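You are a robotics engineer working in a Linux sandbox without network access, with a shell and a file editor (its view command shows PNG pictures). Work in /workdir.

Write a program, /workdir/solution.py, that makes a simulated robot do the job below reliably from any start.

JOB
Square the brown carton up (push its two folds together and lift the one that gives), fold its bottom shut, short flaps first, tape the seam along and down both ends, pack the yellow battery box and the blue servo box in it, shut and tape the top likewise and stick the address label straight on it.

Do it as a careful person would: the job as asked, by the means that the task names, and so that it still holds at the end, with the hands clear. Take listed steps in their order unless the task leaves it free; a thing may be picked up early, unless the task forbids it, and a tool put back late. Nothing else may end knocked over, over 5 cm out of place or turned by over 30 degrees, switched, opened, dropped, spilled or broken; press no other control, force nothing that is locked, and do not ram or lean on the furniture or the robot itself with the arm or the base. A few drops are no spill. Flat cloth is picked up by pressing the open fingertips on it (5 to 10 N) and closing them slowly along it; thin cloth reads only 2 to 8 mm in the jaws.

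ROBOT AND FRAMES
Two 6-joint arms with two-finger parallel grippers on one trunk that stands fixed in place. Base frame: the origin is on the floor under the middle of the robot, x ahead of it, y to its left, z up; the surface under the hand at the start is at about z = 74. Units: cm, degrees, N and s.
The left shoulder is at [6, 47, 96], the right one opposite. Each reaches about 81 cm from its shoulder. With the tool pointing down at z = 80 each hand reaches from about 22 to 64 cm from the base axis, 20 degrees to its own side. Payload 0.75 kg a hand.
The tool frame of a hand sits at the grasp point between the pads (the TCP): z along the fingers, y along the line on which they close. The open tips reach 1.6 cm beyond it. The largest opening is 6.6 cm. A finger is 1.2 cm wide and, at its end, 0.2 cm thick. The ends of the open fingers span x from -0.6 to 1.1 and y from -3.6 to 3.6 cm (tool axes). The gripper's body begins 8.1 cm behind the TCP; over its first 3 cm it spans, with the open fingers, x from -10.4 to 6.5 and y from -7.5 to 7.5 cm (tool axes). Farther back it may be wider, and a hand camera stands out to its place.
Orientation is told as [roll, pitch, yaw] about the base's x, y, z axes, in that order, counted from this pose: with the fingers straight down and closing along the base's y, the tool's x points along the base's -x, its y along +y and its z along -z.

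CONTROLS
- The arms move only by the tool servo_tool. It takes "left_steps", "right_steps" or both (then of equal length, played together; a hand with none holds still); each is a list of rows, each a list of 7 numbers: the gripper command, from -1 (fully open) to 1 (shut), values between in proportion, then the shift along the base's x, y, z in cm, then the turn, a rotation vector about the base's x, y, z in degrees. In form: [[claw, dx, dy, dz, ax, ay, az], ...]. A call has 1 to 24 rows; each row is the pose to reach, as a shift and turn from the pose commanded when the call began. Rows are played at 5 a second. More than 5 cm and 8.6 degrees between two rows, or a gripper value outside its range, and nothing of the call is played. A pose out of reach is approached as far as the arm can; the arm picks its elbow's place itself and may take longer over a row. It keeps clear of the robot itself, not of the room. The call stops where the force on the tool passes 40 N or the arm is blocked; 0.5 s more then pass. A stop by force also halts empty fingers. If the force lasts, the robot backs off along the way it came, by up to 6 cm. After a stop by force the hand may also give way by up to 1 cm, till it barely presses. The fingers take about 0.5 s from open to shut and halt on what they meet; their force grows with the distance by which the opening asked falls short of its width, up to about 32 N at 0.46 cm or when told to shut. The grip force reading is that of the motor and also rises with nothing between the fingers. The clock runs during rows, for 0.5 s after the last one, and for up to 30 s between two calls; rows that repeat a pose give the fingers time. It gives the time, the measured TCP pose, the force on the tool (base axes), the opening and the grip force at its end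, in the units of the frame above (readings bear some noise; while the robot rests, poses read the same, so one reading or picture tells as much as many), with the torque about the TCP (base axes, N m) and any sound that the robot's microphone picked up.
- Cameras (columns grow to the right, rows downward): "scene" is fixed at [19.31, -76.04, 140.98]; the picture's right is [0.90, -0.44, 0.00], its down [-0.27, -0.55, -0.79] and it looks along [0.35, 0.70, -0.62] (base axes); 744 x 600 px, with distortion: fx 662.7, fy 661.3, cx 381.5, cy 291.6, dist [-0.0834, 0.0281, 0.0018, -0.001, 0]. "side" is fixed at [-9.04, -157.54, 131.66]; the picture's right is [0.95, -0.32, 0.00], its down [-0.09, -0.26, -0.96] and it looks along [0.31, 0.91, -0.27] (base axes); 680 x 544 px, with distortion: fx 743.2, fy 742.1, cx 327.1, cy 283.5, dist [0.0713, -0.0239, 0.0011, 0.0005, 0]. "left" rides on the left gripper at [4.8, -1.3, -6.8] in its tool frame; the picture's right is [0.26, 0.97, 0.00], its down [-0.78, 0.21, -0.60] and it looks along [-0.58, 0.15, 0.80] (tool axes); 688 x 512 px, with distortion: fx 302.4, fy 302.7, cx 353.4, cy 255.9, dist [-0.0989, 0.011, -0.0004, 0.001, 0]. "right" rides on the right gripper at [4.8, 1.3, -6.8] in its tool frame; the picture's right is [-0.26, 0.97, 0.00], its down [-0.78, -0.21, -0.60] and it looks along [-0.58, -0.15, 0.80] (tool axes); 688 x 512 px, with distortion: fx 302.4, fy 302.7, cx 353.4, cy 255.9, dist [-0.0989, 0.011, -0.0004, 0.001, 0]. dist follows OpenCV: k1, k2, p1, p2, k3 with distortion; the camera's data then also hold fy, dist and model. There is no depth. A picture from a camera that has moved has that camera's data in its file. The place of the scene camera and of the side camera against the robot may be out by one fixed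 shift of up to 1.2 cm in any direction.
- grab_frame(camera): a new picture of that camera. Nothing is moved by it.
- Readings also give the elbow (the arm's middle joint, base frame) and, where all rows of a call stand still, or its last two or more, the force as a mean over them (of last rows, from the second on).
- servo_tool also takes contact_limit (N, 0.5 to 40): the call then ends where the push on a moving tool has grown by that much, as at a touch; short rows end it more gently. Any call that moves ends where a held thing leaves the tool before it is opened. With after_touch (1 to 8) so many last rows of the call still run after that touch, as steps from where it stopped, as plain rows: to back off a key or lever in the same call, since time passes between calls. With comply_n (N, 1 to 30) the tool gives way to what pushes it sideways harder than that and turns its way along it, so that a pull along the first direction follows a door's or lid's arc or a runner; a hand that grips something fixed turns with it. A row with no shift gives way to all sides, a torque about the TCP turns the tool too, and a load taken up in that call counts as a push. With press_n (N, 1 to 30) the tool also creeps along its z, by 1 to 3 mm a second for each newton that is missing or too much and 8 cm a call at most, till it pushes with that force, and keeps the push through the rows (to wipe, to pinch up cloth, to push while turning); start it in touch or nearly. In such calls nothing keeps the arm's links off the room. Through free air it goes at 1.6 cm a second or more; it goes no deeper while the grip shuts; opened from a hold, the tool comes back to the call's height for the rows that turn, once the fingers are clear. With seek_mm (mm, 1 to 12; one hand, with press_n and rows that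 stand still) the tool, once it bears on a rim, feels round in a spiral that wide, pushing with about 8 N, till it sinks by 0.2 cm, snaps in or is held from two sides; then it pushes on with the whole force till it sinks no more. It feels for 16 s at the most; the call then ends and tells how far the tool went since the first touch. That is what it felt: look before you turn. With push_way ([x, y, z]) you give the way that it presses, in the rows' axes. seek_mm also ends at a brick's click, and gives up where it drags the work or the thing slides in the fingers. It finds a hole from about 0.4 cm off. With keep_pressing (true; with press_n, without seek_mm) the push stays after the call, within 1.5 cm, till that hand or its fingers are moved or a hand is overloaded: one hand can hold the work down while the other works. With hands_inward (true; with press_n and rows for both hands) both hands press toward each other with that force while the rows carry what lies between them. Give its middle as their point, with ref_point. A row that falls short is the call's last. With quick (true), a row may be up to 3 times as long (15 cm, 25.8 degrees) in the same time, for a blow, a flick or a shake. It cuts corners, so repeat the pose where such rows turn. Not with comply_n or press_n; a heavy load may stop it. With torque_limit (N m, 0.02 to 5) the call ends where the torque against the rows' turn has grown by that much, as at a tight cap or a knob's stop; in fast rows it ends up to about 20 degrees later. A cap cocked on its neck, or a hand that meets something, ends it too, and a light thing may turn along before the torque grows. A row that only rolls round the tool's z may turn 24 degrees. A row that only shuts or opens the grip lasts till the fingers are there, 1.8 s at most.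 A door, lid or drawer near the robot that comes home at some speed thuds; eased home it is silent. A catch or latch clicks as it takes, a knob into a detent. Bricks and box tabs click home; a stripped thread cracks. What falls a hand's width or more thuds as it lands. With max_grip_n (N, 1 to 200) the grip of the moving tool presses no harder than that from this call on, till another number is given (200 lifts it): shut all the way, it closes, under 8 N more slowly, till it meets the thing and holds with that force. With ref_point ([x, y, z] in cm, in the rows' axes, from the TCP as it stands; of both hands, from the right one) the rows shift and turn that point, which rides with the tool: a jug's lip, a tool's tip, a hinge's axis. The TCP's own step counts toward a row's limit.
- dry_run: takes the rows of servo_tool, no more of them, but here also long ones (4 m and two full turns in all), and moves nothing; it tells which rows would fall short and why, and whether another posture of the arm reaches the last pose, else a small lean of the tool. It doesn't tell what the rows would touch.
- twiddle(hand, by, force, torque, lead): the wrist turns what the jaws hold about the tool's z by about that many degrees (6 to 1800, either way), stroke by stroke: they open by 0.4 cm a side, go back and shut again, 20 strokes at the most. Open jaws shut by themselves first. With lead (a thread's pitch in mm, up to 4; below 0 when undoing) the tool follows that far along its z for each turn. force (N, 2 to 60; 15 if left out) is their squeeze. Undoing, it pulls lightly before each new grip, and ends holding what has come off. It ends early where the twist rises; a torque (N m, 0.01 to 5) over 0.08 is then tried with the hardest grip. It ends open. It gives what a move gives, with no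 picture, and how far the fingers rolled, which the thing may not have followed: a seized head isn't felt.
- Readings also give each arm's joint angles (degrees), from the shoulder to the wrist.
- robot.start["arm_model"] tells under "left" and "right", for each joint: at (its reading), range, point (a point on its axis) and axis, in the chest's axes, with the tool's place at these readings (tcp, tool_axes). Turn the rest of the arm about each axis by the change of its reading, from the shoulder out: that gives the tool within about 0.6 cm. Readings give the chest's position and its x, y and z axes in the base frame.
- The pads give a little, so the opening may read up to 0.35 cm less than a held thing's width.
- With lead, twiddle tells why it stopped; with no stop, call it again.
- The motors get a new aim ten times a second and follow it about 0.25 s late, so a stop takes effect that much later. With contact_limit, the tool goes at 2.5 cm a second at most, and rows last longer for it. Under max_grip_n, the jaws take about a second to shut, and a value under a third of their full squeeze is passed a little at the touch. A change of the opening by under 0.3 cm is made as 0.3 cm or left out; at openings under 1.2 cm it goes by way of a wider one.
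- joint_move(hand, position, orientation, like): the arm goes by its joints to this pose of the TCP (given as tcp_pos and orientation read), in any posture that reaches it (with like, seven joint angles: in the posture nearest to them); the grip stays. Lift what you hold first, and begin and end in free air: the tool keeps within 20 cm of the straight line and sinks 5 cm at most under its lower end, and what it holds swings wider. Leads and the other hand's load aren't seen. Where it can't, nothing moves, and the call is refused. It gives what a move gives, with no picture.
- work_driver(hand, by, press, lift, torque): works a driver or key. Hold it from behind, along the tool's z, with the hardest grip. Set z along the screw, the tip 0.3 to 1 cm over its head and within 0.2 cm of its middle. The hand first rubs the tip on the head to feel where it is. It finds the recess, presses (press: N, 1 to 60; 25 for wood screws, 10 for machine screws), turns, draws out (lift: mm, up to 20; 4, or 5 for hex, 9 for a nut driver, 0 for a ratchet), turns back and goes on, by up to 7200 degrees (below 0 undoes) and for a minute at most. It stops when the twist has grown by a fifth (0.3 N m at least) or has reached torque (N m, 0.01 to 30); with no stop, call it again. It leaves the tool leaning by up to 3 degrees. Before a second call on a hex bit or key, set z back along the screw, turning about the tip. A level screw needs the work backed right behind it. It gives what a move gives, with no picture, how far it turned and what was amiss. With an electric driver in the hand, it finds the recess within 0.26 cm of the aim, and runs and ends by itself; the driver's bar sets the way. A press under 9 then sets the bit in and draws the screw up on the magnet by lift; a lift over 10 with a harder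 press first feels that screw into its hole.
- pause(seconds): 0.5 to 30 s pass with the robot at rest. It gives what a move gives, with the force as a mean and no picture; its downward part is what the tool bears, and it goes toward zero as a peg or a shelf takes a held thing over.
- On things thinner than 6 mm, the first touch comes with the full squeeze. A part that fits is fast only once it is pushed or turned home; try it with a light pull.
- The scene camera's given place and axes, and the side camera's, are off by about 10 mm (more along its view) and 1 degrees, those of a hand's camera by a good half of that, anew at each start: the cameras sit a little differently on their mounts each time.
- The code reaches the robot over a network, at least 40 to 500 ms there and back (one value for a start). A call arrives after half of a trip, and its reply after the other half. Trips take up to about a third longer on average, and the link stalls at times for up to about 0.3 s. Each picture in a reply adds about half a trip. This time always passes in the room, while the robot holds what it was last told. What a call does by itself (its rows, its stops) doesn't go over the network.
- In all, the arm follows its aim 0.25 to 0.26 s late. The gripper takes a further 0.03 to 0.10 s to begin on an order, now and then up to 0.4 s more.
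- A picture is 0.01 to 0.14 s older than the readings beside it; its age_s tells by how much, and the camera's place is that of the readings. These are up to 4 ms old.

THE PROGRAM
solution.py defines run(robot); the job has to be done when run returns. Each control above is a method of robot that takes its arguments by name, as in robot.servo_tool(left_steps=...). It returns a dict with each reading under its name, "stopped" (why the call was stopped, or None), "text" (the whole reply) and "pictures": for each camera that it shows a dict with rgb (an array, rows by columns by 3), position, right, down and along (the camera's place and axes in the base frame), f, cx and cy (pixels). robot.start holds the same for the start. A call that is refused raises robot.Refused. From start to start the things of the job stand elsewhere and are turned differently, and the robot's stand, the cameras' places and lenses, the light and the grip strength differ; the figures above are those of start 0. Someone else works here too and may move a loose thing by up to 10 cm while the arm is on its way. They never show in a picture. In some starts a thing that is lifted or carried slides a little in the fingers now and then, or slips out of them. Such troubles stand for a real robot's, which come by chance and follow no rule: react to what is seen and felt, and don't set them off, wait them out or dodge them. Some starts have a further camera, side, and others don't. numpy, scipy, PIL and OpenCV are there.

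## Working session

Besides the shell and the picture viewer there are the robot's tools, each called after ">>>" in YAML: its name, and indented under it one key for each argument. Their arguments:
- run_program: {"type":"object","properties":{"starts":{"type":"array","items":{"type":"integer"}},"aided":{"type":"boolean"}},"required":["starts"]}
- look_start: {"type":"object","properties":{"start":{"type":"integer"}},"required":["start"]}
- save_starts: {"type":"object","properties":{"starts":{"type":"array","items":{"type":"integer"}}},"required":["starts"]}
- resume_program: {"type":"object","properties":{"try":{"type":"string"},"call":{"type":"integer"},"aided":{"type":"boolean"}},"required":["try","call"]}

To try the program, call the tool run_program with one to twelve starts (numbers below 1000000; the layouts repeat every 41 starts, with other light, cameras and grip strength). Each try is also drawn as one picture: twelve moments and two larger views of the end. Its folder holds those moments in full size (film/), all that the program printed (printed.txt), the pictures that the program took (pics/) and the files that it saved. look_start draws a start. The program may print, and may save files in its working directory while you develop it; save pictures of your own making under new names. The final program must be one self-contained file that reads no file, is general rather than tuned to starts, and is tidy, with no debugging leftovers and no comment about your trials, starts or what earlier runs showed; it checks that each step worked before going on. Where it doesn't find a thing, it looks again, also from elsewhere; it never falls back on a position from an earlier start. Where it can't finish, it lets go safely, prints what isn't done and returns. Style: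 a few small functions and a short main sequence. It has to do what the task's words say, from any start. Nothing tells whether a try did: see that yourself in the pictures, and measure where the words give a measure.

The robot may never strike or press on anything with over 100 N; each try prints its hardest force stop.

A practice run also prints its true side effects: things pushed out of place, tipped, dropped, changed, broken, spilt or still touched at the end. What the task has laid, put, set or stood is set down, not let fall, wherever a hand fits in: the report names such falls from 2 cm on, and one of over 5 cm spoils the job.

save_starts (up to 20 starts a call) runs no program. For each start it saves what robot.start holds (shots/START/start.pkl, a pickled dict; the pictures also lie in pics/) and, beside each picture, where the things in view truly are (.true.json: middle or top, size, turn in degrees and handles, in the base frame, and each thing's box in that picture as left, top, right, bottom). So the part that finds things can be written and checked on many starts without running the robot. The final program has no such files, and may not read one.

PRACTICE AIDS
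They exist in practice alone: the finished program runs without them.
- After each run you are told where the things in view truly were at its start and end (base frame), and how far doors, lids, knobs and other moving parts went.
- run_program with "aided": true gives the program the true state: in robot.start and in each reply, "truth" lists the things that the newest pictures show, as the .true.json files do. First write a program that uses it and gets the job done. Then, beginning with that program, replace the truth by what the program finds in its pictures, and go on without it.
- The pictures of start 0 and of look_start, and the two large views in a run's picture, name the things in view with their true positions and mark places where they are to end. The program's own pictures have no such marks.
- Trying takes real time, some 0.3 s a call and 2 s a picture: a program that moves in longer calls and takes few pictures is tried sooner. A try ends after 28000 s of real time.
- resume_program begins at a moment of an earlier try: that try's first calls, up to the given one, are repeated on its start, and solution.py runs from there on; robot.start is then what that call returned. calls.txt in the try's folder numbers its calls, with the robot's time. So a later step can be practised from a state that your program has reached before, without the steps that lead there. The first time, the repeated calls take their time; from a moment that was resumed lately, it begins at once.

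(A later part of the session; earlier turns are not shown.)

```bash
cd /workdir
for n in 046 047 049 050 056; do echo "#### $n"; sed -n '/^def run(/,$p' runs/${n}_start*/solution.py; cut -c1-170 runs/${n}_start*/log.txt | head -24; done
```

```text
#### 046
def run(robot):
    b = Bot(robot); L, R = b.L, b.R
    restore(b, '044_start13/ck_b.pkl'); b.grab('scene'); b.pause()
    c, u, h = frame(b); yaw0 = np.degrees(np.arctan2(u[1], u[0]))
    piv0 = c + 11.55 * h; piv1 = np.array([38 - 7.35, -12, 74.])
    def at(al, be, piv, yaw, depth=4.5, lift=0):
        u = turn(UP, yaw) @ X; h = np.cross(UP, u); A = turn(-u, al)
        H = piv + A @ (-16.1 * h + 14.5 * UP) + lift * UP
        z = turn(-u, be) @ h
        return H - depth * z, tool(z, np.cross(z, u) * SG)
    for SG in (1, -1):
        print(SG, [joints('right', *at(*a)).round() for a in ((0, 32, piv0, yaw0), (50, 105, piv1, -90), (90, 90, piv1, -90))], at(0, 32, piv0, yaw0)[1][:, 0])
    SG = max((1, -1), key=lambda s: 0)
    sl = {}
    for SG in (1, -1): sl[SG] = min(slack('right', *at(*a)) for a in ((0, 32, piv0, yaw0), (50, 105, piv1, -90), (90, 90, piv1, -90)))
    SG = max(sl, key=sl.get); print(sl)
    b.move(R, R.aim_p + 8 * UP)
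    b.travel({R: (*at(0, 32, piv0, yaw0, 11, 3), OPEN)})
    b.go({R: [at(0, 32, piv0, yaw0, 10), at(0, 32, piv0, yaw0)]}, step=1.5); b.move(R, grip=SHUT); b.pause(); sf(b, 'pinch'); print(R.width)
    snap(b, 'a', ['side'])
    for al, be, t in ((10, 50, .3), (20, 65, .6), (30, 80, .9), (40, 95, 1), (50, 105, 1), (60, 105, 1), (70, 100, 1), (80, 95, 1), (90, 90, 1)):
        b.go({R: [at(al, be, piv0 + (piv1 - piv0) * t, yaw0 + (-90 - yaw0) * t, lift=0.2)]}, step=1.2, ang=4); tr(b, f'{al} F{R.force.round()}')
        if al in (40, 70): snap(b, f'a{al}', ['side'])
    b.move(R, grip=OPEN); b.move(R, R.aim_p + 8 * UP); tr(b, 'free'); snap(b, 'b', ['side'])
    ckpt(b, 'b')
1 [array([ 68.,  17., 118., -90.,  42.,  34.]), array([ 48.,  23.,  70.,  11.,  96., -42.]), array([ 42.,  36.,  57.,   0.,  86., -48.])] [ 0.28 -0.96  0.  ]
-1 [array([  68.,   17.,  118.,  -90.,   42., -146.]), array([ 48.,  23.,  70.,  11.,  96., 138.]), array([ 42.,  36.,  57.,   0.,  86., 132.])] [-0.28  0.96 -0.  ]
{1: np.float64(29.533192507949593), -1: np.float64(29.126066233477758)}
[134] pinch  L[39.68 16.6  91.37] F[ 1. -1. -1.] R[35.73 -9.21 90.71] F[-3. -4.  1.] ang [89.0, 89.0] [43.7, -6.6, 74.5] -75.0 tilt 2
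0.23
10 F[ 1. -0. -5.] | bbf -35.3 | btf -3.7 | bw 92.9 | fbf 1.0 | lbf 0.3 | ltf 8.3 | lw 87.1 | rbf 1.2 | rtf 1.2 | rw 87.1 || brown carton [36.0, -8.0, 76.7] yaw -80.0 tilt
20 F[-0. -1. -5.] | bbf -39.4 | btf -3.7 | bw 93.7 | fbf 1.0 | lbf 0.3 | ltf 8.3 | lw 86.3 | rbf 1.2 | rtf 1.2 | rw 86.3 || brown carton [29.2, -9.4, 78.8] yaw -87.0 tilt
30 F[ 0.  0. -6.] | bbf -42.9 | btf -3.7 | bw 96.1 | fbf 1.0 | lbf 0.3 | ltf 8.3 | lw 83.9 | rbf 1.2 | rtf 1.2 | rw 83.9 || brown carton [22.7, -10.4, 80.9] yaw -92.0 til
40 F[-6. -8. -4.] | bbf -37.7 | btf -3.7 | bw 97.9 | fbf 1.0 | lbf 0.3 | ltf 8.2 | lw 82.1 | rbf 1.2 | rtf 1.2 | rw 82.1 || brown carton [19.1, -10.4, 84.1] yaw -93.0 til
50 F[-8. -8. -5.] | bbf -37.7 | btf -3.7 | bw 97.9 | fbf 1.0 | lbf 0.3 | ltf 8.2 | lw 82.1 | rbf 1.2 | rtf 1.2 | rw 82.1 || brown carton [20.9, -10.3, 86.1] yaw -93.0 til
60 F[-9. -9. -4.] | bbf -37.7 | btf -3.7 | bw 97.9 | fbf 1.0 | lbf 0.3 | ltf 8.2 | lw 82.1 | rbf 1.2 | rtf 1.2 | rw 82.1 || brown carton [24.4, -10.2, 85.7] yaw -93.0 til
70 F[-8. -8. -3.] | bbf -30.2 | btf -3.7 | bw 97.5 | fbf 1.0 | lbf 0.3 | ltf 8.2 | lw 82.5 | rbf 1.2 | rtf 1.2 | rw 82.5 || brown carton [27.3, -10.1, 85.3] yaw -93.0 til
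80 F[-8. -9. -0.] | bbf -15.8 | btf -3.7 | bw 96.0 | fbf 1.0 | lbf 0.3 | ltf 8.2 | lw 84.0 | rbf 1.2 | rtf 1.2 | rw 84.0 || brown carton [29.2, -10.3, 85.7] yaw -93.0 til
90 F[2. 1. 7.] | bbf -1.2 | btf -3.7 | bw 94.9 | fbf 1.0 | lbf 0.3 | ltf 8.2 | lw 85.1 | rbf 1.2 | rtf 1.1 | rw 85.1 || brown carton [31.0, -10.4, 85.8] yaw -94.0 tilt 90
free | bbf -15.9 | btf -3.7 | bw 95.1 | fbf 1.0 | lbf 0.3 | ltf 8.2 | lw 84.9 | rbf 1.2 | rtf 1.1 | rw 84.9 || brown carton [31.0, -10.5, 85.6] yaw -93.0 tilt 90 z [81.1,
CKPT b call 149
#### 047
def run(robot):
    b = Bot(robot); L, R = b.L, b.R
    restore(b, '046_start13/ck_b.pkl'); b.grab('scene'); b.pause()
    c, u, w = body(b); print(c, u)
    def at(a, th, rad=4.2, out=0.0, up=0):
        s = 1 if a is R else -1; t = np.radians(th); lean = np.radians(35 - 20 * th / 135)
        d = -s * u * np.sin(t) + UP * np.cos(t); n = s * u * np.cos(t) + UP * np.sin(t)
        tip = c + s * 10.17 * u + 4.2 * UP + rad * d + (0.3 + out) * n + up * UP
        z = -s * u * np.sin(lean) - UP * np.cos(lean)
        return tip - 1.6 * z, tool(z, -u), SHUT
    for a in (L, R): print([joints(a.side, *at(a, t)[:2]).round() for t in (0, 135)])
    b.move(R, R.aim_p + 3 * UP + 14 * u)
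    b.travel({a: at(a, 0, out=4, up=5) for a in (L, R)})
    b.go({a: [at(a, 0, out=2)] for a in (L, R)}, free=True); snap(b, 'a', ['side'])
    for th in (30, 60, 90, 110, 125, 140):
        b.go({a: [at(a, th - 15), at(a, th)] for a in (L, R)}, step=0.5); tr(b, f'{th} F{L.force.round()}{R.force.round()}', [])
    snap(b, 'b', ['side', 'right'])
    b.go({a: [at(a, 110), at(a, 80), at(a, 80, up=8)] for a in (L, R)}, step=0.8); tr(b, 'free')
    snap(b, 'c', ['right', 'side'])
    ckpt(b, 'b')
[ 38.15 -11.55  85.6 ] [-0.06 -1.    0.  ]
[array([47., 30., 75., 31., 54., 29.]), array([54., 50., 46., 10., 73., 49.])]
[array([ 22.,   1., 117.,  40.,  53.,   3.]), array([ 36.,  14., 107.,  15.,  50.,  31.])]
30 F[-9. 16.  1.][ -6. -10.   0.] | bbf -15.9 | btf -0.6 | bw 89.8 | fbf 1.0 | ftf 0.6 | lbf 19.1 | ltf 8.2 | lw 90.2 | rbf 34.1 | rtf 1.1 | rw 90.2
60 F[-8. 17.  2.][-6. -8.  1.] | bbf -15.9 | btf -0.5 | bw 89.5 | fbf 1.0 | ftf 0.6 | lbf 57.7 | ltf 8.2 | lw 90.6 | rbf 64.3 | rtf 1.1 | rw 90.5
90 F[-8. 15.  4.][-5. -7.  5.] | bbf -15.9 | btf -0.6 | bw 88.0 | fbf 1.0 | ftf 0.9 | lbf 91.0 | ltf 8.2 | lw 92.0 | rbf 90.7 | rtf 1.1 | rw 92.0
110 F[-5. 11.  3.][-7. -6.  3.] | bbf -15.9 | btf -0.9 | bw 88.0 | fbf 1.0 | ftf 1.3 | lbf 113.2 | ltf 8.2 | lw 92.0 | rbf 106.2 | rtf 1.1 | rw 92.0
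125 F[-7. 11.  5.][-5. -3.  4.] | bbf -15.9 | btf -1.3 | bw 88.0 | fbf -2.4 | ftf 1.7 | lbf 124.7 | ltf 8.2 | lw 92.0 | rbf 117.4 | rtf 1.1 | rw 92.0
140 F[ 1. -1.  7.][2. 3. 6.] | bbf -15.9 | btf -2.1 | bw 87.8 | fbf -3.6 | ftf 3.1 | lbf 145.1 | ltf 8.3 | lw 92.2 | rbf 133.2 | rtf 1.1 | rw 92.2
free | bbf -15.9 | btf -2.0 | bw 89.7 | fbf -1.4 | ftf 1.6 | lbf 80.7 | ltf 8.2 | lw 90.3 | rbf 73.5 | rtf 1.1 | rw 90.3 || brown carton [31.2, -11.4, 85.6] yaw -95.0 til
CKPT b call 166
#### 049
def run(robot):
    b = Bot(robot); L, R = b.L, b.R
    restore(b, '047_start13/ck_b.pkl'); b.grab('scene'); b.pause()
    c, u, w = body(b)
    def at(a, mid, depth, g):
        s = 1 if a is R else -1
        z = unit(-UP + 0.2 * w); tip = c + s * (10.17 - mid) * u + (4.2 - depth) * UP + 1.0 * w
        return tip - 1.6 * z, tool(z, -u), g
    print([joints(a.side, *at(a, 1.5, 3, 0)[:2]).round() for a in (L, R)])
    b.go({a: [at(a, 1.2, -5, OPEN)] for a in (L, R)}, free=True)
    for wd in (1.8, 1.3, 0.8):
        b.go({a: [at(a, 1.2, -1, OPEN), at(a, 0.6, 3.2, OPEN)] for a in (L, R)}, step=0.7); tr(b, f'down F{L.force.round()}{R.force.round()}', [])
        b.go({a: [at(a, 0.5, 3.2, G(g)) for g in np.linspace(6, wd, 8)] + [at(a, 0.5, 3.2, G(wd))] * 3 for a in (L, R)}); tr(b, f'{wd} {L.width} {R.width} {b.last["left_grasp_force"]} {b.last["right_grasp_force"]}', [])
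        if wd == 1.3: snap(b, 'a', ['side'])
        b.go({a: [at(a, 0.5, 3.2, G(g)) for g in np.linspace(wd, 5, 4)] + [at(a, 1, 0, OPEN), at(a, 1.2, -3, OPEN)] for a in (L, R)}, step=0.7); tr(b, 'free')
        ckpt(b, f'w{wd}')
[array([59., 57., 32., -9., 85., 54.]), array([ 43.,  15., 107., -11.,  52.,  54.])]
REACH left 2 5 [39.36 -3.84 97.94] [ 0.11 -0.17 -0.98] None
STOP 169 out of reach ['left hand out of reach, approached as far as the arm can: row 3 (row 3: the arm is stretched; short by 0.3 cm and 2.0 degrees)']
down F[  9. -16.   3.][0. 2. 6.] | bbf -15.9 | btf -1.9 | bw 92.1 | fbf -2.9 | ftf 2.3 | lbf 141.1 | ltf 8.2 | lw 87.9 | rbf 146.0 | rtf 1.1 | rw 87.9
1.8 1.82 1.87 1.1 1.1 | bbf -16.0 | btf -1.9 | bw 92.7 | fbf -1.5 | ftf 1.5 | lbf 166.2 | ltf 8.2 | lw 87.3 | rbf 172.0 | rtf 1.1 | rw 87.3
REACH left 12 14 [39.88 -3.14 93.77] [ 0.2  -0.02 -0.98] None
STOP 172 out of reach ['left hand out of reach, approached as far as the arm can: row 14 (row 14: the arm is stretched; short by 0.3 cm and 0.0 degrees)']
free | bbf -16.0 | btf -1.9 | bw 92.6 | fbf -1.5 | ftf 1.2 | lbf 94.5 | ltf 8.2 | lw 87.4 | rbf 96.9 | rtf 1.1 | rw 87.4 || brown carton [30.8, -11.3, 85.6] yaw -94.0 til
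CKPT w1.8 call 172
down F[ 10. -18.   2.][1. 2. 4.] | bbf -16.0 | btf -1.9 | bw 92.6 | fbf -1.5 | ftf 1.2 | lbf 144.7 | ltf 8.2 | lw 87.4 | rbf 124.1 | rtf 1.1 | rw 87.4
1.3 1.14 1.17 2.1 3.7 | bbf -16.0 | btf -1.8 | bw 92.6 | fbf -1.5 | ftf 1.1 | lbf 171.5 | ltf 8.2 | lw 87.4 | rbf 161.7 | rtf 1.1 | rw 87.4
REACH left 12 14 [39.88 -3.14 93.77] [ 0.2  -0.02 -0.98] None
STOP 176 out of reach ['left hand out of reach, approached as far as the arm can: row 14 (row 14: the arm is stretched; short by 0.4 cm and 0.0 degrees)']
free | bbf -16.0 | btf -1.8 | bw 92.7 | fbf -1.5 | ftf 1.1 | lbf 101.2 | ltf 8.2 | lw 87.3 | rbf 96.8 | rtf 1.1 | rw 87.3 || brown carton [30.9, -10.4, 85.6] yaw -94.0 ti
CKPT w1.3 call 176
down F[ 11. -18.   1.][2. 1. 6.] | bbf -16.0 | btf -1.8 | bw 92.6 | fbf -1.5 | ftf 1.1 | lbf 141.0 | ltf 8.2 | lw 87.4 | rbf 131.9 | rtf 1.1 | rw 87.4
STOP 178 stopped in row 9 (right hand): the held thing left the tool; the commanded pose is now the measured one []
0.8 1.09 0.88 20.4 4.6 | bbf -16.0 | btf -1.7 | bw 92.5 | fbf -1.5 | ftf 1.1 | lbf 172.0 | ltf 8.2 | lw 87.5 | rbf 168.4 | rtf 1.1 | rw 87.5
REACH left 14 16 [39.88 -3.14 93.77] [ 0.2  -0.02 -0.98] None
STOP 179 out of reach ['left hand out of reach, approached as far as the arm can: row 15 (row 15: the arm is stretched; short by 0.8 cm and 0.0 degrees)']
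free | bbf -16.1 | btf -1.3 | bw 92.8 | fbf -1.4 | ftf 0.0 | lbf 103.5 | ltf 8.2 | lw 87.2 | rbf 101.4 | rtf 1.1 | rw 87.2 || brown carton [31.0, -11.0, 85.6] yaw -94.0 t
CKPT w0.8 call 179
#### 050
def run(robot):
    b = Bot(robot); L, R = b.L, b.R
    restore(b, '049_start13/ck_w1.8.pkl'); b.grab('scene'); b.pause()
    c, u, w = body(b); yaw0 = np.degrees(np.arctan2(w[1], w[0]))
    def pinch(c, yaw, up=0):
        w = turn(UP, yaw) @ X
        return c + 7.5 * w + (4.55 + 5.5 + up) * UP, tool(-UP, w)
    b.move(L, L.aim_p + 6 * Y - 4 * X + 4 * UP); b.move(L, L.aim_p + 12 * Y); b.move(R, R.aim_p + 9 * UP)
    c1 = np.array([37, -9, c[2]])
    ps = best(R, [pinch(c, yaw0, 6), pinch(c, yaw0)] + [pinch(c + (c1 - c) * t, yaw0 + (-90 - yaw0) * t, 0.2) for t in np.linspace(0.1, 1, 10)])
    b.travel({R: (*ps[0], OPEN)})
    b.go({R: ps[1:2]}); b.move(R, grip=SHUT); b.pause(); print(R.width)
    b.go({R: ps[2:]}, step=1.2, ang=4)
    b.move(R, grip=-0.3); b.move(R, R.aim_p + 6 * UP); tr(b, 'turned')
    c, u, w = body(b); print(c, u); u = -u; w = np.cross(UP, u)      # u far, w left
    def at(a, th, rad=4.5, out=0.0, up=0):
        s = 1 if a is L else -1; t = np.radians(th); lean = np.radians(50 - 15 * th / 90)
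        d = -s * w * np.sin(t) + UP * np.cos(t); n = s * w * np.cos(t) + UP * np.sin(t)
        tip = c + s * 7.17 * w + 4.55 * UP + rad * d + (0.3 + out) * n + up * UP
        z = -s * w * np.sin(lean) - UP * np.cos(lean)
        return tip - 1.6 * z, tool(z, -s * u), -0.5
    P = {a: best(a, [at(a, 0, out=5, up=5), at(a, 0, out=3)] + [at(a, t) for t in range(0, 106, 15)] + [at(a, 75), at(a, 45), at(a, 45, out=4)]) for a in (L, R)}
    for a in (L, R): print([joints(a.side, *P[a][k][:2]).round() for k in (0, 8)], P[a][0][1][:, 0])
    b.move(R, R.aim_p - 10 * w)
    b.travel({a: P[a][0] for a in (L, R)})
    b.go({a: P[a][1:2] for a in (L, R)}, free=True)
    for k in (2, 4, 6, 8):
        if b.go({a: P[a][k:k + 2] for a in (L, R)}, step=0.5): return
        tr(b, f'{k} F{L.force.round()}{R.force.round()}', [])
    snap(b, 'a', ['side'])
    b.go({a: P[a][10:] for a in (L, R)}, step=0.8); tr(b, 'free')
    snap(b, 'b', ['side'])
    ckpt(b, 'a')
    c, u, w = body(b); u = -u; w = np.cross(UP, u)
    b.move(L, L.aim_p + 8 * w + 3 * UP)
    Rr = tool(-UP + 0.3 * u, w); top = c + 4.9 * UP
    ps = best(R, [(top + 4 * u + 9 * UP, Rr, OPEN), (top + 4 * u - 1.6 * Rr[:, 2] - 0.3 * UP, Rr, OPEN)])
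    b.travel({R: ps[0]}); b.go({R: ps[1:]}, step=0.7); tr(b, f'R press {R.force}', [])
    d = turn(UP, -50) @ u; Rl = tool(d * np.sin(np.radians(48)) - UP * np.cos(np.radians(48)), np.cross(UP, d))
    p = top - 6.5 * u - 1.6 * Rl[:, 2]; print(joints('left', p, Rl))
    b.travel({L: (p + 4 * UP, Rl, OPEN)}); b.move(L, p + 0.5 * UP, step=0.7); b.press(L, 8, keep=True); tr(b, f'L press {L.force}', [])
    b.move(R, R.aim_p + 8 * UP); tr(b, 'R off'); snap(b, 'c', ['side', 'right'])
    ckpt(b, 'b')
0.23
turned | bbf -12.4 | btf -1.4 | bw 91.8 | fbf -1.2 | ftf 1.3 | lbf 94.2 | ltf 8.2 | lw 88.2 | rbf 96.6 | rtf 1.1 | rw 88.2 || brown carton [37.6, -3.0, 85.6] yaw -180.0 t
[ 37.45 -10.25  85.6 ] [-1. -0.  0.]
[array([ 42.,  16.,  93.,  52.,  46., -77.]), array([ 53.,  39.,  65.,  27.,  49., -49.])] [-0.    0.64 -0.77]
[array([ 14.,  -1., 116.,  56.,  64.,  78.]), array([ 35.,  13., 108.,  42.,  45.,  98.])] [-0.    0.64  0.77]
2 F[-7. 13. -0.][-6. -8. -0.] | bbf 30.5 | btf -1.4 | bw 92.8 | fbf 5.8 | ftf 0.5 | lbf 94.2 | ltf 8.2 | lw 87.2 | rbf 96.5 | rtf 1.1 | rw 87.2
4 F[-7. 14. -1.][ -7. -10.   3.] | bbf 63.7 | btf 0.2 | bw 92.8 | fbf 7.2 | ftf -0.3 | lbf 94.1 | ltf 8.2 | lw 87.2 | rbf 96.5 | rtf 1.1 | rw 87.2
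6 F[-7. 12. -1.][-6. -4.  3.] | bbf 62.4 | btf 0.8 | bw 92.8 | fbf 1.7 | ftf -0.6 | lbf 94.1 | ltf 8.2 | lw 87.2 | rbf 96.4 | rtf 1.1 | rw 87.2
8 F[-8. 11.  8.][-4. -3.  5.] | bbf 77.7 | btf 3.0 | bw 92.8 | fbf 1.5 | ftf -4.4 | lbf 94.1 | ltf 8.2 | lw 87.2 | rbf 96.4 | rtf 1.1 | rw 87.2
free | bbf 39.7 | btf -0.4 | bw 92.8 | fbf 1.5 | ftf -0.9 | lbf 94.1 | ltf 8.2 | lw 87.2 | rbf 96.4 | rtf 1.1 | rw 87.2 || brown carton [37.6, -8.7, 85.6] yaw -180.0 tilt
CKPT a call 195
R press [ 2.6  6.4 15. ] | bbf 69.3 | btf 1.0 | bw 91.3 | fbf -22.1 | ftf -4.8 | lbf 94.1 | ltf 8.2 | lw 88.7 | rbf 96.4 | rtf 1.1 | rw 88.7
[ 74.18  41.43  67.24 -36.41  31.24  49.17]
L press [ 0.22 -2.7   2.82] | bbf 33.2 | btf -1.4 | bw 92.8 | fbf -10.2 | ftf 0.3 | lbf 94.1 | ltf 8.2 | lw 87.2 | rbf 96.4 | rtf 1.1 | rw 87.2
R off | bbf 33.2 | btf -1.4 | bw 92.8 | fbf -10.1 | ftf 0.3 | lbf 94.1 | ltf 8.2 | lw 87.2 | rbf 96.4 | rtf 1.1 | rw 87.2 || brown carton [37.4, -10.8, 85.6] yaw -127.0 t
CKPT b call 204
#### 056
def run(robot):
    b = Bot(robot); L, R = b.L, b.R
    restore(b, '051_start13/ck_t.pkl'); b.grab('scene'); b.pause()
    c, u, w = body(b); u = -u; w = np.cross(UP, u); print(c, u)      # u far, w left
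    def on(s, th, rad, out=0.0, up=0):
        t = np.radians(th); d = -s * w * np.sin(t) + UP * np.cos(t); n = s * w * np.cos(t) + UP * np.sin(t)
        return c + s * 7.17 * w + 4.55 * UP + rad * d + (0.3 + out) * n + up * UP - 4.5 * u
    T = turn(u, 8); p = on(-1, -10, 5.5) + 4.5 * u; R0 = T @ R.aim_R
    b.move(R, R=R0); b.move(R, p); b.move(R, grip=SHUT); b.pause()
    T = turn(UP, -20); c1 = np.array([37, -11, c[2]]); b.move(R, c1 + T @ (p - c) + 0.3 * UP, T @ R0, step=1, ang=3)
    bear(b, R, 10); tr(b, f'R holds {R.force} {R.width}')
    c, u, w = body(b); u = -u; w = np.cross(UP, u)
    e = np.radians(28); d = turn(UP, 10) @ -w; Rl = tool(d * np.cos(e) - UP * np.sin(e), -np.cross(UP, d))
    Rr = tool(w * np.sin(0.7) - UP * np.cos(0.7), u)
    r = lambda tip: (tip - 1.6 * Rr[:, 2], Rr, OPEN)
    l = lambda tip: (tip - Rl @ [-0.6, 0, 1.6], Rl, SHUT)
    b.travel({L: l(on(1, 0, 4.5, 6, 1))}); st(b, 'L', 'L')
    b.go({L: [l(on(1, 0, 4.5, 2))]}, free=True)
    b.go({L: [l(on(1, t, 3.7)) for t in range(0, 81, 10)]}, step=0.7); tr(b, f'L 80 {L.force}')
    print(bear(b, L, 16), L.aim_p); tr(b, f'L press {L.force} {L.p}')
    b.move(R, grip=-0.3); b.move(R, R.aim_p + 6 * UP); b.move(R, R.aim_p - 6 * w, free=True)
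    c, u, w = body(b); u = -u; w = np.cross(UP, u)
    PR = best(R, [r(on(-1, -10, 5, 4, 3)), r(on(-1, -10, 5, 2))] + [r(on(-1, t, 4.7)) for t in range(-10, 81, 15)])
    b.travel({R: PR[0]})
    b.go({R: PR[1:]}, step=0.7); tr(b, f'R folded {R.force}'); print(bear(b, R, 16), R.aim_p); tr(b, f'R down {R.force} {R.p}')
    snap(b, 'b', ['left'])
    ckpt(b, 'a')
    z = L.p[2]; p = L.aim_p.copy(); p[2] = z + 0.8
    b.move(L, p, step=0.7); tr(b, f'L up {L.p}')
    c, u, w = body(b); u = -u; w = np.cross(UP, u)
    p = l(on(-1, 90, 5.2))[0]; p[2] = z + 0.8
    b.move(L, p, step=0.7); tr(b, f'L slid {L.force} {L.p}')
    print(bear(b, L, 22), L.aim_p); tr(b, f'L press {L.force} {L.p}', [])
    b.move(R, R.aim_p + 8 * UP - 4 * w, free=True); tr(b, 'R off'); snap(b, 'c', ['side', 'left'])
    ckpt(b, 'b')
    b.move(R, R.aim_p + 4 * UP - 8 * Y); b.travel({R: (np.array([40, -44, 95.]), DOWN, OPEN)}); b.grab('right'); b.pause(); gt(b, 'above')
    t = truth(b)['red tape gun']; g0 = np.array(t['centre']); G0 = turn(UP, t['yaw'])
    grip = np.array([-4.8, -1.7, -0.5]); GR = DOWN
    b.move(R, g0 + G0 @ grip + 8 * UP, G0 @ GR, -0.5, free=True)
    b.move(R, g0 + G0 @ grip, step=1); gt(b, 'down')
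    b.move(R, grip=SHUT); b.pause(1); gt(b, 'shut')
    b.move(R, R.aim_p + 32 * UP, step=1.5); b.grab('side'); b.pause(); gt(b, 'lifted')
    GR = turn(Y, -32) @ DOWN; grip = np.array([-4.9, -1.7, 0]) + 0.5 * GR[:, 2]
    c, u, w = body(b); u = -u; w = np.cross(UP, u); psi = np.degrees(np.arctan2(u[1], u[0])); top = c + 4.9 * UP
    def at(al, up, phi=78, side=0):
        G = gun_R(psi, phi); return top + al * u + up * UP + side * w + G @ (grip - ROLLER), G @ GR
    b.go({R: [at(14, 5, side=-15), at(14, 5)]}, step=1.5, ang=4, free=True); b.grab('side'); b.pause(); gt(b, 'hang'); print(top + 14 * u + 5 * UP, at(14, 5)[0] - gun_R(psi, 78) @ grip)
    snap(b, 'd', ['side', 'left', 'scene']); b.pause(); st(b)
    ckpt(b, 'c')
[37.5 -9.3 85.6] [ 1.   -0.01 -0.  ]
R holds [ 5.3  1.1 13.3] 0.23 | bbf -5.0 | btf -2.1 | bw 92.1 | fbf -1.3 | ftf 1.4 | lbf 94.1 | ltf 8.2 | lw 87.9 | rbf 96.6 | rtf 1.1 | rw 87.9 || brown carton [39.9, -5
[195] L 
    L p=[37.96  3.07 96.57] aim-p=[-0.01 -0.02  0.46] dR=[-2.3 -0.  -0.8] F=[ 1.2 -1.1  3.3] T=[ 0.01  0.01 -0.14] w=0.0 q=[38 24 94 72 54 76] 
L 80 [-4.7  7.7  7.9] | bbf -3.3 | btf 0.7 | bw 92.8 | fbf 77.4 | ftf 1.4 | lbf 94.1 | ltf 8.2 | lw 87.2 | rbf 96.6 | rtf 1.1 | rw 87.2 || brown carton [40.0, -6.1, 85.6]
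[34.56 -6.56 92.71] [34.4  -6.19 90.34]
L press [-2.3  1.5 15.6] [34.56 -6.56 92.71] | bbf -4.5 | btf -0.5 | bw 92.8 | fbf 90.5 | ftf 2.5 | lbf 94.1 | ltf 8.2 | lw 87.2 | rbf 96.5 | rtf 1.1 | rw 87.2 || brown c
R folded [-0.8 -5.8 10.2] | bbf 87.6 | btf -3.7 | bw 92.8 | fbf 90.5 | ftf 2.6 | lbf 94.1 | ltf 8.2 | lw 87.2 | rbf 96.5 | rtf 1.1 | rw 87.2 || brown carton [40.3, -5.1, 
[ 32.07 -14.27  92.42] [ 31.7  -14.25  91.61]
R down [-1.6 -8.7 17.7] [ 32.07 -14.27  92.42] | bbf 90.5 | btf -4.0 | bw 92.8 | fbf 90.5 | ftf 2.6 | lbf 94.1 | ltf 8.2 | lw 87.2 | rbf 96.5 | rtf 1.1 | rw 87.2 || brown
CKPT a call 209
L up [34.48 -6.41 93.74] | bbf 90.5 | btf -4.3 | bw 92.8 | fbf 80.8 | ftf 2.5 | lbf 94.1 | ltf 8.1 | lw 87.2 | rbf 96.5 | rtf 1.1 | rw 87.2 || brown carton [40.3, -5.0, 8
L slid [-5.9  9.5  3.5] [ 33.16 -11.09  93.64] | bbf 90.5 | btf -4.4 | bw 92.8 | fbf 78.5 | ftf 2.5 | lbf 94.1 | ltf 8.1 | lw 87.2 | rbf 96.5 | rtf 1.1 | rw 87.2 || brown
[ 33.2  -11.64  92.68] [ 32.97 -11.    88.35]
L press [ 1.3  1.4 23.2] [ 33.2  -11.64  92.68] | bbf 90.6 | btf -4.6 | bw 92.8 | fbf 86.8 | ftf 2.5 | lbf 94.1 | ltf 8.1 | lw 87.2 | rbf 99.2 | rtf 1.1 | rw 87.2
R off | bbf 90.6 | btf -2.1 | bw 92.8 | fbf 87.1 | ftf 0.1 | lbf 94.1 | ltf 8.1 | lw 87.2 | rbf 99.8 | rtf 1.1 | rw 87.2 || brown carton [40.2, -5.3, 85.6] yaw 161.0 tilt
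CKPT b call 222
[226] above [ 39.92 -43.94  94.95] [-5.9 -0.3 -1.7] [ 0.06 -0.13 -0.02] 6.6 ([43.0, -47.7, 76.9], -1.0, 0, [74.0, 79.8])  
[228] down [ 38.06 -49.36  76.25] [2.1 0.5 3. ] [0.   0.23 0.04] 4.99 ([43.0, -47.7, 76.9], -1.0, 0, [74.0, 79.8])  
[230] shut [ 38.06 -49.33  76.19] [-0.7 -0.1  6.5] [ 0.21 -0.18  0.03] 2.16 ([43.0, -47.6, 76.9], -1.0, 0, [74.0, 79.8])  
[233] lifted [ 38.69 -49.41 108.09] [-2.9 -0.4 -8.7] [-0.05  0.09  0.03] 2.16 ([43.4, -48.0, 105.2], -4.0, 38, [93.2, 117.1])  
[237] hang [ 51.2  -15.67 113.04] [-8.1 -4.3 -7.2] [0.06 0.28 0.2 ] 2.16 ([53.3, -16.8, 107.5], -16.0, 90, [91.3, 123.6])  
[ 50.8  -16.53  95.5 ] [ 52.69 -17.18 110.39]
[241]  
```

```bash
cd /workdir; cat gun.py tp.py; for n in 062 065; do echo "#### $n"; sed -n '/^def run(/,$p' runs/${n}_start*/solution.py; cut -c1-190 runs/${n}_start*/log.txt | head -44; done; cat e_flip.py
```

```text
ROLLER = np.array([14.15, -5.05, 0])
def gun_R(psi, phi):
    s = turn(UP, psi) @ X; f = np.radians(phi)
    gx = np.cos(f) * s - np.sin(f) * UP; gy = np.sin(f) * s + np.cos(f) * UP
    return np.column_stack([gx, gy, np.cross(gx, gy)])
def gt(b, tag=''):
    t = truth(b).get('red tape gun'); print(f'[{b.calls}]', tag, b.R.p, b.R.force.round(1), b.R.torque, b.R.width, t and (t['centre'], t['yaw'], t['tilt'], t['foot_top_z']), [(n, v) for n, v in truth(b).items() if 'tape' in n and 'gun' not in n] or '', [l for l in b.last['text'].split('\n') if 'sound' in l or 'hear' in l] or '')
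def body(b):
    """centre (at table), u, w (front wall -> back wall, horizontal) of a standing carton"""
    T = truth(b)
    if not all(n in T for n in ('left wall', 'right wall')):
        for cam in ('scene', 'side', 'right', 'left'):
            b.grab(cam)
        b.pause(); T = truth(b)
    l, r = np.array(T['left wall']['centre']), np.array(T['right wall']['centre'])
    u = unit((r - l) * [1, 1, 0]); c = (l + r) / 2
    return c, u, np.cross(UP, u)
def G(w): return 1 - 2 * w / 6.6
FLIP = np.diag([-1.0, -1.0, 1.0])
def best(a, poses):
    """the poses, or the same with the hand rolled half a turn, whichever is better for the joints"""
    def cost(ps):
        qs = [joints(a.side, p[0], p[1]) for p in ps]
        if any(q is None for q in qs): return 1e9
        return max(abs(q[5]) for q in qs) + max([np.abs(q - r).max() for q, r in zip(qs, qs[1:])] + [0])
    return min([poses, [(p[0], p[1] @ FLIP, *p[2:]) for p in poses]], key=cost)
def hold(b, a, depth, touch=4, way=-UP):
    """touch, then command a known depth further"""
    b.press(a, touch, way, rows=8); p = a.p
    b.move(a, a.aim_p + depth * way, step=0.6, lead=False)
    return p
def bear(b, a, force, way=-UP, most=5):
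    """the tool goes on along the way until it pushes with that force"""
    gone = 0
    while gone < most:
        miss = force + a.force @ way
        if miss < 0.5 and gone: break
        d = float(np.clip(miss / 10, 0.3, 1.0)); gone += d
        if b.move(a, a.aim_p + d * way, step=0.5): break
    return a.p
GR = turn(Y, -38) @ DOWN @ FLIP; GRIP = np.array([-5.2, -1.7, 0]) + 0.5 * GR[:, 2]
def troller(b):
    t = truth(b)['red tape gun']; return np.array(t['centre']) + b.R.R @ GR.T @ ROLLER, t['foot_top_z'][0]
def extra(b):
    return [l for l in b.last['text'].split('\n') if not l.startswith(('left', 'right', 'chest', 'time_s', 'stopped in', 'stops so'))] or ''
class Job:
    def __init__(s, b):
        s.b = b; c, u, w = body(b); s.u = -u; s.w = np.cross(UP, s.u); s.psi = np.degrees(np.arctan2(s.u[1], s.u[0])); s.top = c + 4.9 * UP
    def at(s, al, up, phi=78, side=0):
        G = gun_R(s.psi, phi); return s.top + al * s.u + up * UP + side * s.w + G @ (GRIP - ROLLER), G @ GR
    def rep(s, tag):
        b = s.b; R = b.R; p, z = troller(b); d = p - s.top
        print(f'[{b.calls}] {tag} roller al {d @ s.u:.1f} side {d @ s.w:.1f} up {d[2]:.1f} ({z + 1.2 - s.top[2]:.1f}) F {R.force @ s.u:.1f} {R.force @ s.w:.1f} {R.force[2]:.1f} w {R.width} q {R.q.round()} carton {body(b)[0]}', extra(b))
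    def go(s, *p, **k):
        s.b.go({s.b.R: [s.at(*a) for a in p]}, lead=False, **{'step': 0.6, 'ang': 3, **k}); s.rep(p[-1])
#### 062
def run(robot):
    global GR, GRIP
    b = Bot(robot); L, R = b.L, b.R
    restore(b, '056_start13/ck_b.pkl'); b.pause()
    b.move(R, R.aim_p + 4 * UP - 8 * Y); b.travel({R: (np.array([40, -44, 95.]), DOWN, OPEN)}); b.grab('right'); b.pause(); gt(b, 'above')
    t = truth(b)['red tape gun']; g0 = np.array(t['centre']); G0 = turn(UP, t['yaw'])
    grip = np.array([-5.2, -1.7, -0.5]); p = g0 + G0 @ grip
    Rg = max([turn(UP, d) @ G0 @ DOWN @ FLIP for d in (0, -3, 3, -6, 6)], key=lambda r: min(slack('right', p, r), 2)); print(joints('right', p, Rg))
    b.travel({R: (p + 10 * UP, Rg, -0.5)})
    b.move(R, p, step=1); gt(b, 'down'); snap(b, 'a', ['right'])
    b.move(R, grip=SHUT); b.pause(1); gt(b, 'shut')
    for k in range(4):
        b.move(R, R.aim_p + 7 * UP, step=1.5); gt(b, 'lifted')
    snap(b, 'b', ['right', 'side']); b.pause(); t = truth(b)['red tape gun']; pivot = t['tilt'] - 5
    GR = turn(Y, -pivot) @ DOWN @ FLIP; GRIP = np.array([-5.2, -1.7, 0]) + 0.5 * GR[:, 2]
    j = Job(b)
    b.travel({R: (*j.at(14, 7, 78, -12), SHUT)}); j.go((14, 7), step=2); gt(b, 'hang'); snap(b, 'c', ['right', 'side'])
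    ckpt(b, 'a', pivot=pivot)
[227] above [ 39.89 -43.93  94.95] [-6.5 -0.4 -1.7] [ 0.08 -0.19 -0.03] 6.6 ([43.0, -47.7, 76.9], -1.0, 0, [74.0, 79.8])  
[ -4.16  20.68 127.78   0.    31.55 170.84]
[230] down [ 37.56 -49.29  76.47] [2.9 0.5 3.3] [-0.03  0.23  0.05] 4.99 ([43.0, -47.7, 76.9], -1.0, 0, [74.0, 79.8])  
[233] shut [ 37.56 -49.32  76.36] [2.1 0.9 8.2] [-0.2  -0.08 -0.09] 2.24 ([43.0, -47.6, 76.9], -1.0, 0, [74.0, 79.8])  
[234] lifted [ 37.74 -49.41  83.26] [-0.6 -0.2 -9.3] [-0.15  0.03  0.02] 2.18 ([43.2, -47.4, 81.9], 3.0, 21, [73.6, 90.1])  
[235] lifted [ 37.76 -49.39  90.21] [ 0.1 -0.1 -9.9] [-0.18  0.09  0.04] 2.16 ([42.9, -47.4, 87.4], 2.0, 37, [75.8, 99.0])  
[236] lifted [ 37.96 -49.45  97.17] [ 0.3  0.1 -9.2] [-0.14  0.12 -0.02] 2.16 ([43.0, -47.5, 94.3], 2.0, 38, [82.5, 106.1])  
[237] lifted [ 38.24 -49.49 104.16] [ 0.6 -0.4 -8.7] [-0.13  0.1   0.05] 2.16 ([43.3, -47.6, 101.2], 2.0, 38, [89.3, 113.1])  
[243] (14, 7) roller al 13.6 side 0.5 up 5.1 (4.8) F -7.0 -6.9 -8.6 w 2.16 q [ 24.   8.  78.  42.  52. -67.] carton [ 37.55 -12.    85.6 ] 
[243] hang [ 49.91 -15.59 116.52] [-8.9 -4.3 -8.6] [0.02 0.33 0.18] 2.16 ([52.4, -16.5, 110.5], 10.0, 95, [94.1, 126.9])  
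CKPT a call 245
#### 065
def run(robot):
    b = Bot(robot); L, R = b.L, b.R
    restore(b, '062_start13/ck_a.pkl'); b.grab('side'); b.pause()
    j = Job(b)
    j.go((14.5, 2), (14.5, -3.5), step=1.5)
    j.go((10, -3.5)); j.go((10, 4), (8, 4)); j.go((7, 1.5)); j.go((1, 0.7, 75))
    z = L.p[2]; p = L.aim_p.copy(); p[2] = z + 2; b.move(L, p, step=0.7)
    p = j.top + 0 * j.u + 5.3 * j.w - L.aim_R @ [-0.6, 0, 1.6]; p[2] = z + 2; b.move(L, p); bear(b, L, 18); tr(b, 'L aside')
    for al in (-3, -6, -9, -10.5, -11.5): j.go((al, 0.3, 72), step=1)
    snap(b, 'a', ['left']); ckpt(b, 'a')
    j.go((-12.5, 2, 72)); j.go((-13.5, 2, 60), (-14, 1.5, 45), (-14.5, 1, 28), step=1); snap(b, 'b', ['left', 'side']); ckpt(b, 'b')
    j.go((-14.5, -1, 28))
    for al in (-13, -12, -11, -10, -9):
        j.go((al, -1, 28))
    snap(b, 'c', ['side', 'left'])
    for up in (-3, -5, -7): j.go((-9, up, 28))
    snap(b, 'd', ['side']); ckpt(b, 'c')
    j.go((-15, -6.5, 28))
    j.go((-18, 0, 40)); j.go((-18, 6, 60))
    b.move(L, L.aim_p + 9 * UP + 8 * j.w, free=True)
    c = j.top - 4.9 * UP; at_ = c - 10 * j.u + 2 * UP; frm = c - 22 * j.u + 10 * j.w + 8 * UP
    j.go((-5, 8, 78, -20), step=2.5)
    p, Rm = look_pose('left', at_, frm, np.cross(UP, at_ - frm)); b.travel({L: (p + 6 * UP, Rm, OPEN)}); b.move(L, p); snap(b, 'e', ['left', 'side'])
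[248] (14.5, -3.5) roller al 14.3 side 0.2 up -4.6 (-4.8) F 2.6 0.6 -0.5 w 2.16 q [ 25.  10.  91.  47.  42. -79.] carton [ 37.55 -12.    85.6 ] 
[249] (10, -3.5) roller al 11.9 side -0.7 up -6.3 (-6.5) F 14.4 7.4 -3.7 w 2.18 q [ 29.   7.  98.  44.  36. -77.] carton [ 37.55 -12.    85.65] 
[250] (8, 4) roller al 8.3 side 0.3 up 1.3 (1.1) F 7.2 7.7 0.9 w 2.16 q [ 32.   3.  88.  33.  46. -59.] carton [ 37.55 -11.95  85.6 ] ['heard: rip, rip']
[251] (7, 1.5) roller al 8.1 side 0.6 up 1.0 (0.7) F 5.2 5.2 9.4 w 2.16 q [ 33.  -0.  94.  35.  41. -62.] carton [ 37.55 -11.95  85.6 ] ['heard: rip']
[252] (1, 0.7, 75) roller al 2.5 side 0.8 up 1.1 (0.6) F 4.8 5.4 10.9 w 2.16 q [ 44.  -8. 104.  22.  31. -50.] carton [ 37.55 -11.95  85.6 ] ['heard: rip, rip']
L aside | bbf 90.7 | bw 92.8 | fbf 90.2 | ftf 0.1 | lbf 94.1 | ltf 8.1 | lw 87.2 | rbf 102.0 | rtf 1.1 | rw 87.2 || brown carton [40.2, -5.2, 85.6] yaw 161.0 tilt 90 z [81.1, 90.2]
[263] (-3, 0.3, 72) roller al -0.4 side 0.7 up 1.0 (0.6) F 4.9 4.1 10.5 w 2.21 q [ 54. -12. 109.   5.  26. -33.] carton [ 37.55 -12.    85.6 ] ['heard: rip']
[264] (-6, 0.3, 72) roller al -4.1 side 0.8 up 1.0 (0.6) F 3.2 5.8 7.3 w 2.26 q [ 60. -13. 111.  -6.  26. -19.] carton [ 37.55 -12.    85.6 ] ['heard: rip']
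[265] (-9, 0.3, 72) roller al -7.1 side 0.8 up 1.0 (0.6) F 1.0 6.5 7.6 w 2.26 q [ 66. -14. 111. -18.  27.  -6.] carton [ 37.55 -12.    85.6 ] ['heard: rip']
[266] (-10.5, 0.3, 72) roller al -8.6 side 0.7 up 1.0 (0.6) F 2.4 5.3 6.9 w 2.26 q [ 69. -14. 112. -22.  28.   0.] carton [ 37.55 -12.    85.6 ] 
[267] (-11.5, 0.3, 72) roller al -9.5 side 0.7 up 1.0 (0.6) F 3.0 5.7 7.8 w 2.26 q [ 72. -14. 112. -26.  29.   4.] carton [ 37.55 -12.    85.6 ] ['heard: rip']
CKPT a call 268
[269] (-12.5, 2, 72) roller al -12.1 side -0.6 up 0.7 (0.3) F 0.9 -5.5 -8.4 w 2.16 q [ 74. -14. 110. -25.  34.   7.] carton [ 37.55 -12.    85.6 ] 
[270] (-14.5, 1, 28) roller al -14.0 side -0.1 up 1.5 (0.9) F 2.1 -2.1 -2.5 w 2.16 q [110.   8. 113. -84.  67.  48.] carton [ 37.55 -12.    85.6 ] 
CKPT b call 272
[273] (-14.5, -1, 28) roller al -14.0 side -0.0 up -0.2 (-0.8) F -0.6 0.5 0.0 w 2.16 q [111.  10. 114. -85.  67.  52.] carton [ 37.55 -12.    85.6 ] 
[274] (-13, -1, 28) roller al -12.3 side -0.2 up -0.9 (-1.5) F -5.5 5.1 -5.3 w 2.16 q [109.  10. 116. -86.  66.  53.] carton [ 37.55 -12.    85.6 ] 
[275] (-12, -1, 28) roller al -11.5 side -0.2 up -1.3 (-1.9) F -7.0 7.3 -6.7 w 2.16 q [108.  10. 117. -87.  65.  53.] carton [ 37.55 -12.    85.6 ] 
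[276] (-11, -1, 28) roller al -11.3 side 0.1 up -1.7 (-2.4) F -10.7 6.7 -5.3 w 2.18 q [107.   9. 119. -88.  63.  55.] carton [ 37.55 -12.    85.6 ] ['heard: rip']
[277] (-10, -1, 28) roller al -10.6 side -0.1 up -2.0 (-3.4) F -10.2 7.9 -6.3 w 2.29 q [105.   8. 120. -89.  62.  55.] carton [ 37.55 -12.    85.6 ] ['heard: rip']
[278] (-9, -1, 28) roller al -9.9 side -0.0 up -2.2 (-4.2) F -10.7 6.3 -6.2 w 2.37 q [104.   7. 121. -90.  61.  56.] carton [ 37.55 -12.    85.6 ] 
[281] (-9, -3, 28) roller al -9.9 side 0.1 up -3.2 (-5.1) F -5.5 1.3 0.2 w 2.37 q [104.   7. 122. -92.  60.  60.] carton [ 37.55 -12.    85.6 ] ['heard: rip']
[282] (-9, -5, 28) roller al -9.8 side 0.2 up -5.3 (-7.2) F -4.6 1.5 0.0 w 2.37 q [104.  10. 124. -95.  61.  65.] carton [ 37.55 -12.    85.6 ] 
[283] (-9, -7, 28) roller al -9.8 side 0.2 up -7.3 (-9.2) F -4.5 1.0 0.2 w 2.37 q [104.  13. 125. -97.  61.  69.] carton [ 37.55 -12.    85.6 ] 
CKPT c call 284
[285] (-15, -6.5, 28) roller al -14.3 side -0.7 up -6.7 (-8.7) F 5.4 -4.8 -2.8 w 2.37 q [111.  17. 118. -89.  67.  63.] carton [ 37.55 -12.    85.6 ] 
[286] (-18, 0, 40) roller al -17.5 side -0.9 up -1.6 (-3.2) F -1.6 -0.6 -9.4 w 2.37 q [110.   6. 110. -76.  63.  48.] carton [ 37.55 -12.    85.6 ] 
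[287] (-18, 6, 60) roller al -17.7 side -0.4 up 3.8 (3.0) F -1.3 -0.2 -8.3 w 2.31 q [ 97.  -7. 101. -51.  54.  28.] carton [ 37.55 -12.    85.6 ] ['heard: snap']
[289] (-5, 8, 78, -20) roller al -5.0 side -20.0 up 6.5 (6.5) F -0.5 2.1 -9.0 w 2.24 q [ 21. -42. 116.  35.  66. -60.] carton [ 37.55 -12.    85.6 ] 
def clamp(m, w, sg, e, roll, half):
    z = -sg * w; x = turn(w, roll) @ UP; R = np.column_stack([x, np.cross(z, x), z])
    R = turn(R[:, 1], -e * np.sign(x[2])) @ R
    return m + sg * w * half - R @ [0, 0, 1.6], R
def run(robot):
    b = Bot(robot); L, R = b.L, b.R
    restore(b, '060_start13/ck_a.pkl'); b.grab('side'); b.pause()
    c, u, w = body(b); u = -u; w = -w
    off = {a: [np.zeros(3), np.eye(3)] for a in (L, R)}
    def both(z, e, roll, half):
        m = np.array([c[0], c[1], z]); return {L: clamp(m, w, 1, e, roll, half), R: clamp(m, w, -1, e, roll, half)}
    def go(*pts, fix=False, **k):
        ps = [both(*p) for p in pts]; b.go({a: [(p[a][0] + off[a][0], off[a][1] @ p[a][1]) for p in ps] for a in (L, R)}, **k)
        err = {a: (a.p + 1.6 * a.R[:, 2] - ps[-1][a][0] - 1.6 * ps[-1][a][1][:, 2], rotvec(a.R @ ps[-1][a][1].T)) for a in (L, R)}
        if fix:
            for a in (L, R):
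                d = -err[a][0]; off[a][0] = off[a][0] + 0.8 * (d - w * (d @ w)); off[a][1] = ps[-1][a][1] @ a.R.T @ off[a][1]
        T = truth(b); t = T['brown carton']
        print(b.calls, np.round(pts[-1], 1), *[np.round(v, 1) for a in (L, R) for v in err[a]], 'F', round(L.force @ w), round(R.force @ w), t['centre'], T['back wall']['centre'], t['yaw'], t['tilt'])
    b.go({a: [(a.aim_p + UP * max(0, 100 - a.aim_p[2]),)] for a in (L, R)})
    b.travel({a: (*p, OPEN) for a, p in both(99, 8, 15, 11).items()})
    go((85.6, 8, 15, 10), free=True); half = 8.0
    while half > 6.3:
        go((85.6, 8, 15, half), step=0.6)
        if (L.force - R.force) @ w / 2 > 13: break
        half -= 0.3
    go((88, 8, 15, half), step=1, fix=True); go((95, 0, 15, half), step=1.5, fix=True); snap(b, 'b', ['side'])
    for r in (-30, -75, -120, -165): go((95, 0, r + 22, half), (95, 0, r, half), fix=True)
    go((84, 10, -165, half), step=1.5, fix=True); snap(b, 'e', ['side'])
    go((80.3, 10, -165, half), step=0.7); snap(b, 'f', ['side']); go((79.8, 20, -165, half + 0.3), step=0.7)
    off = {a: [np.zeros(3), np.eye(3)] for a in (L, R)}
    go((80.5, 25, -165, 10), step=0.7); go((98, 25, -165, 13), free=True); tr(b, 'end'); ckpt(b, 'a')
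```

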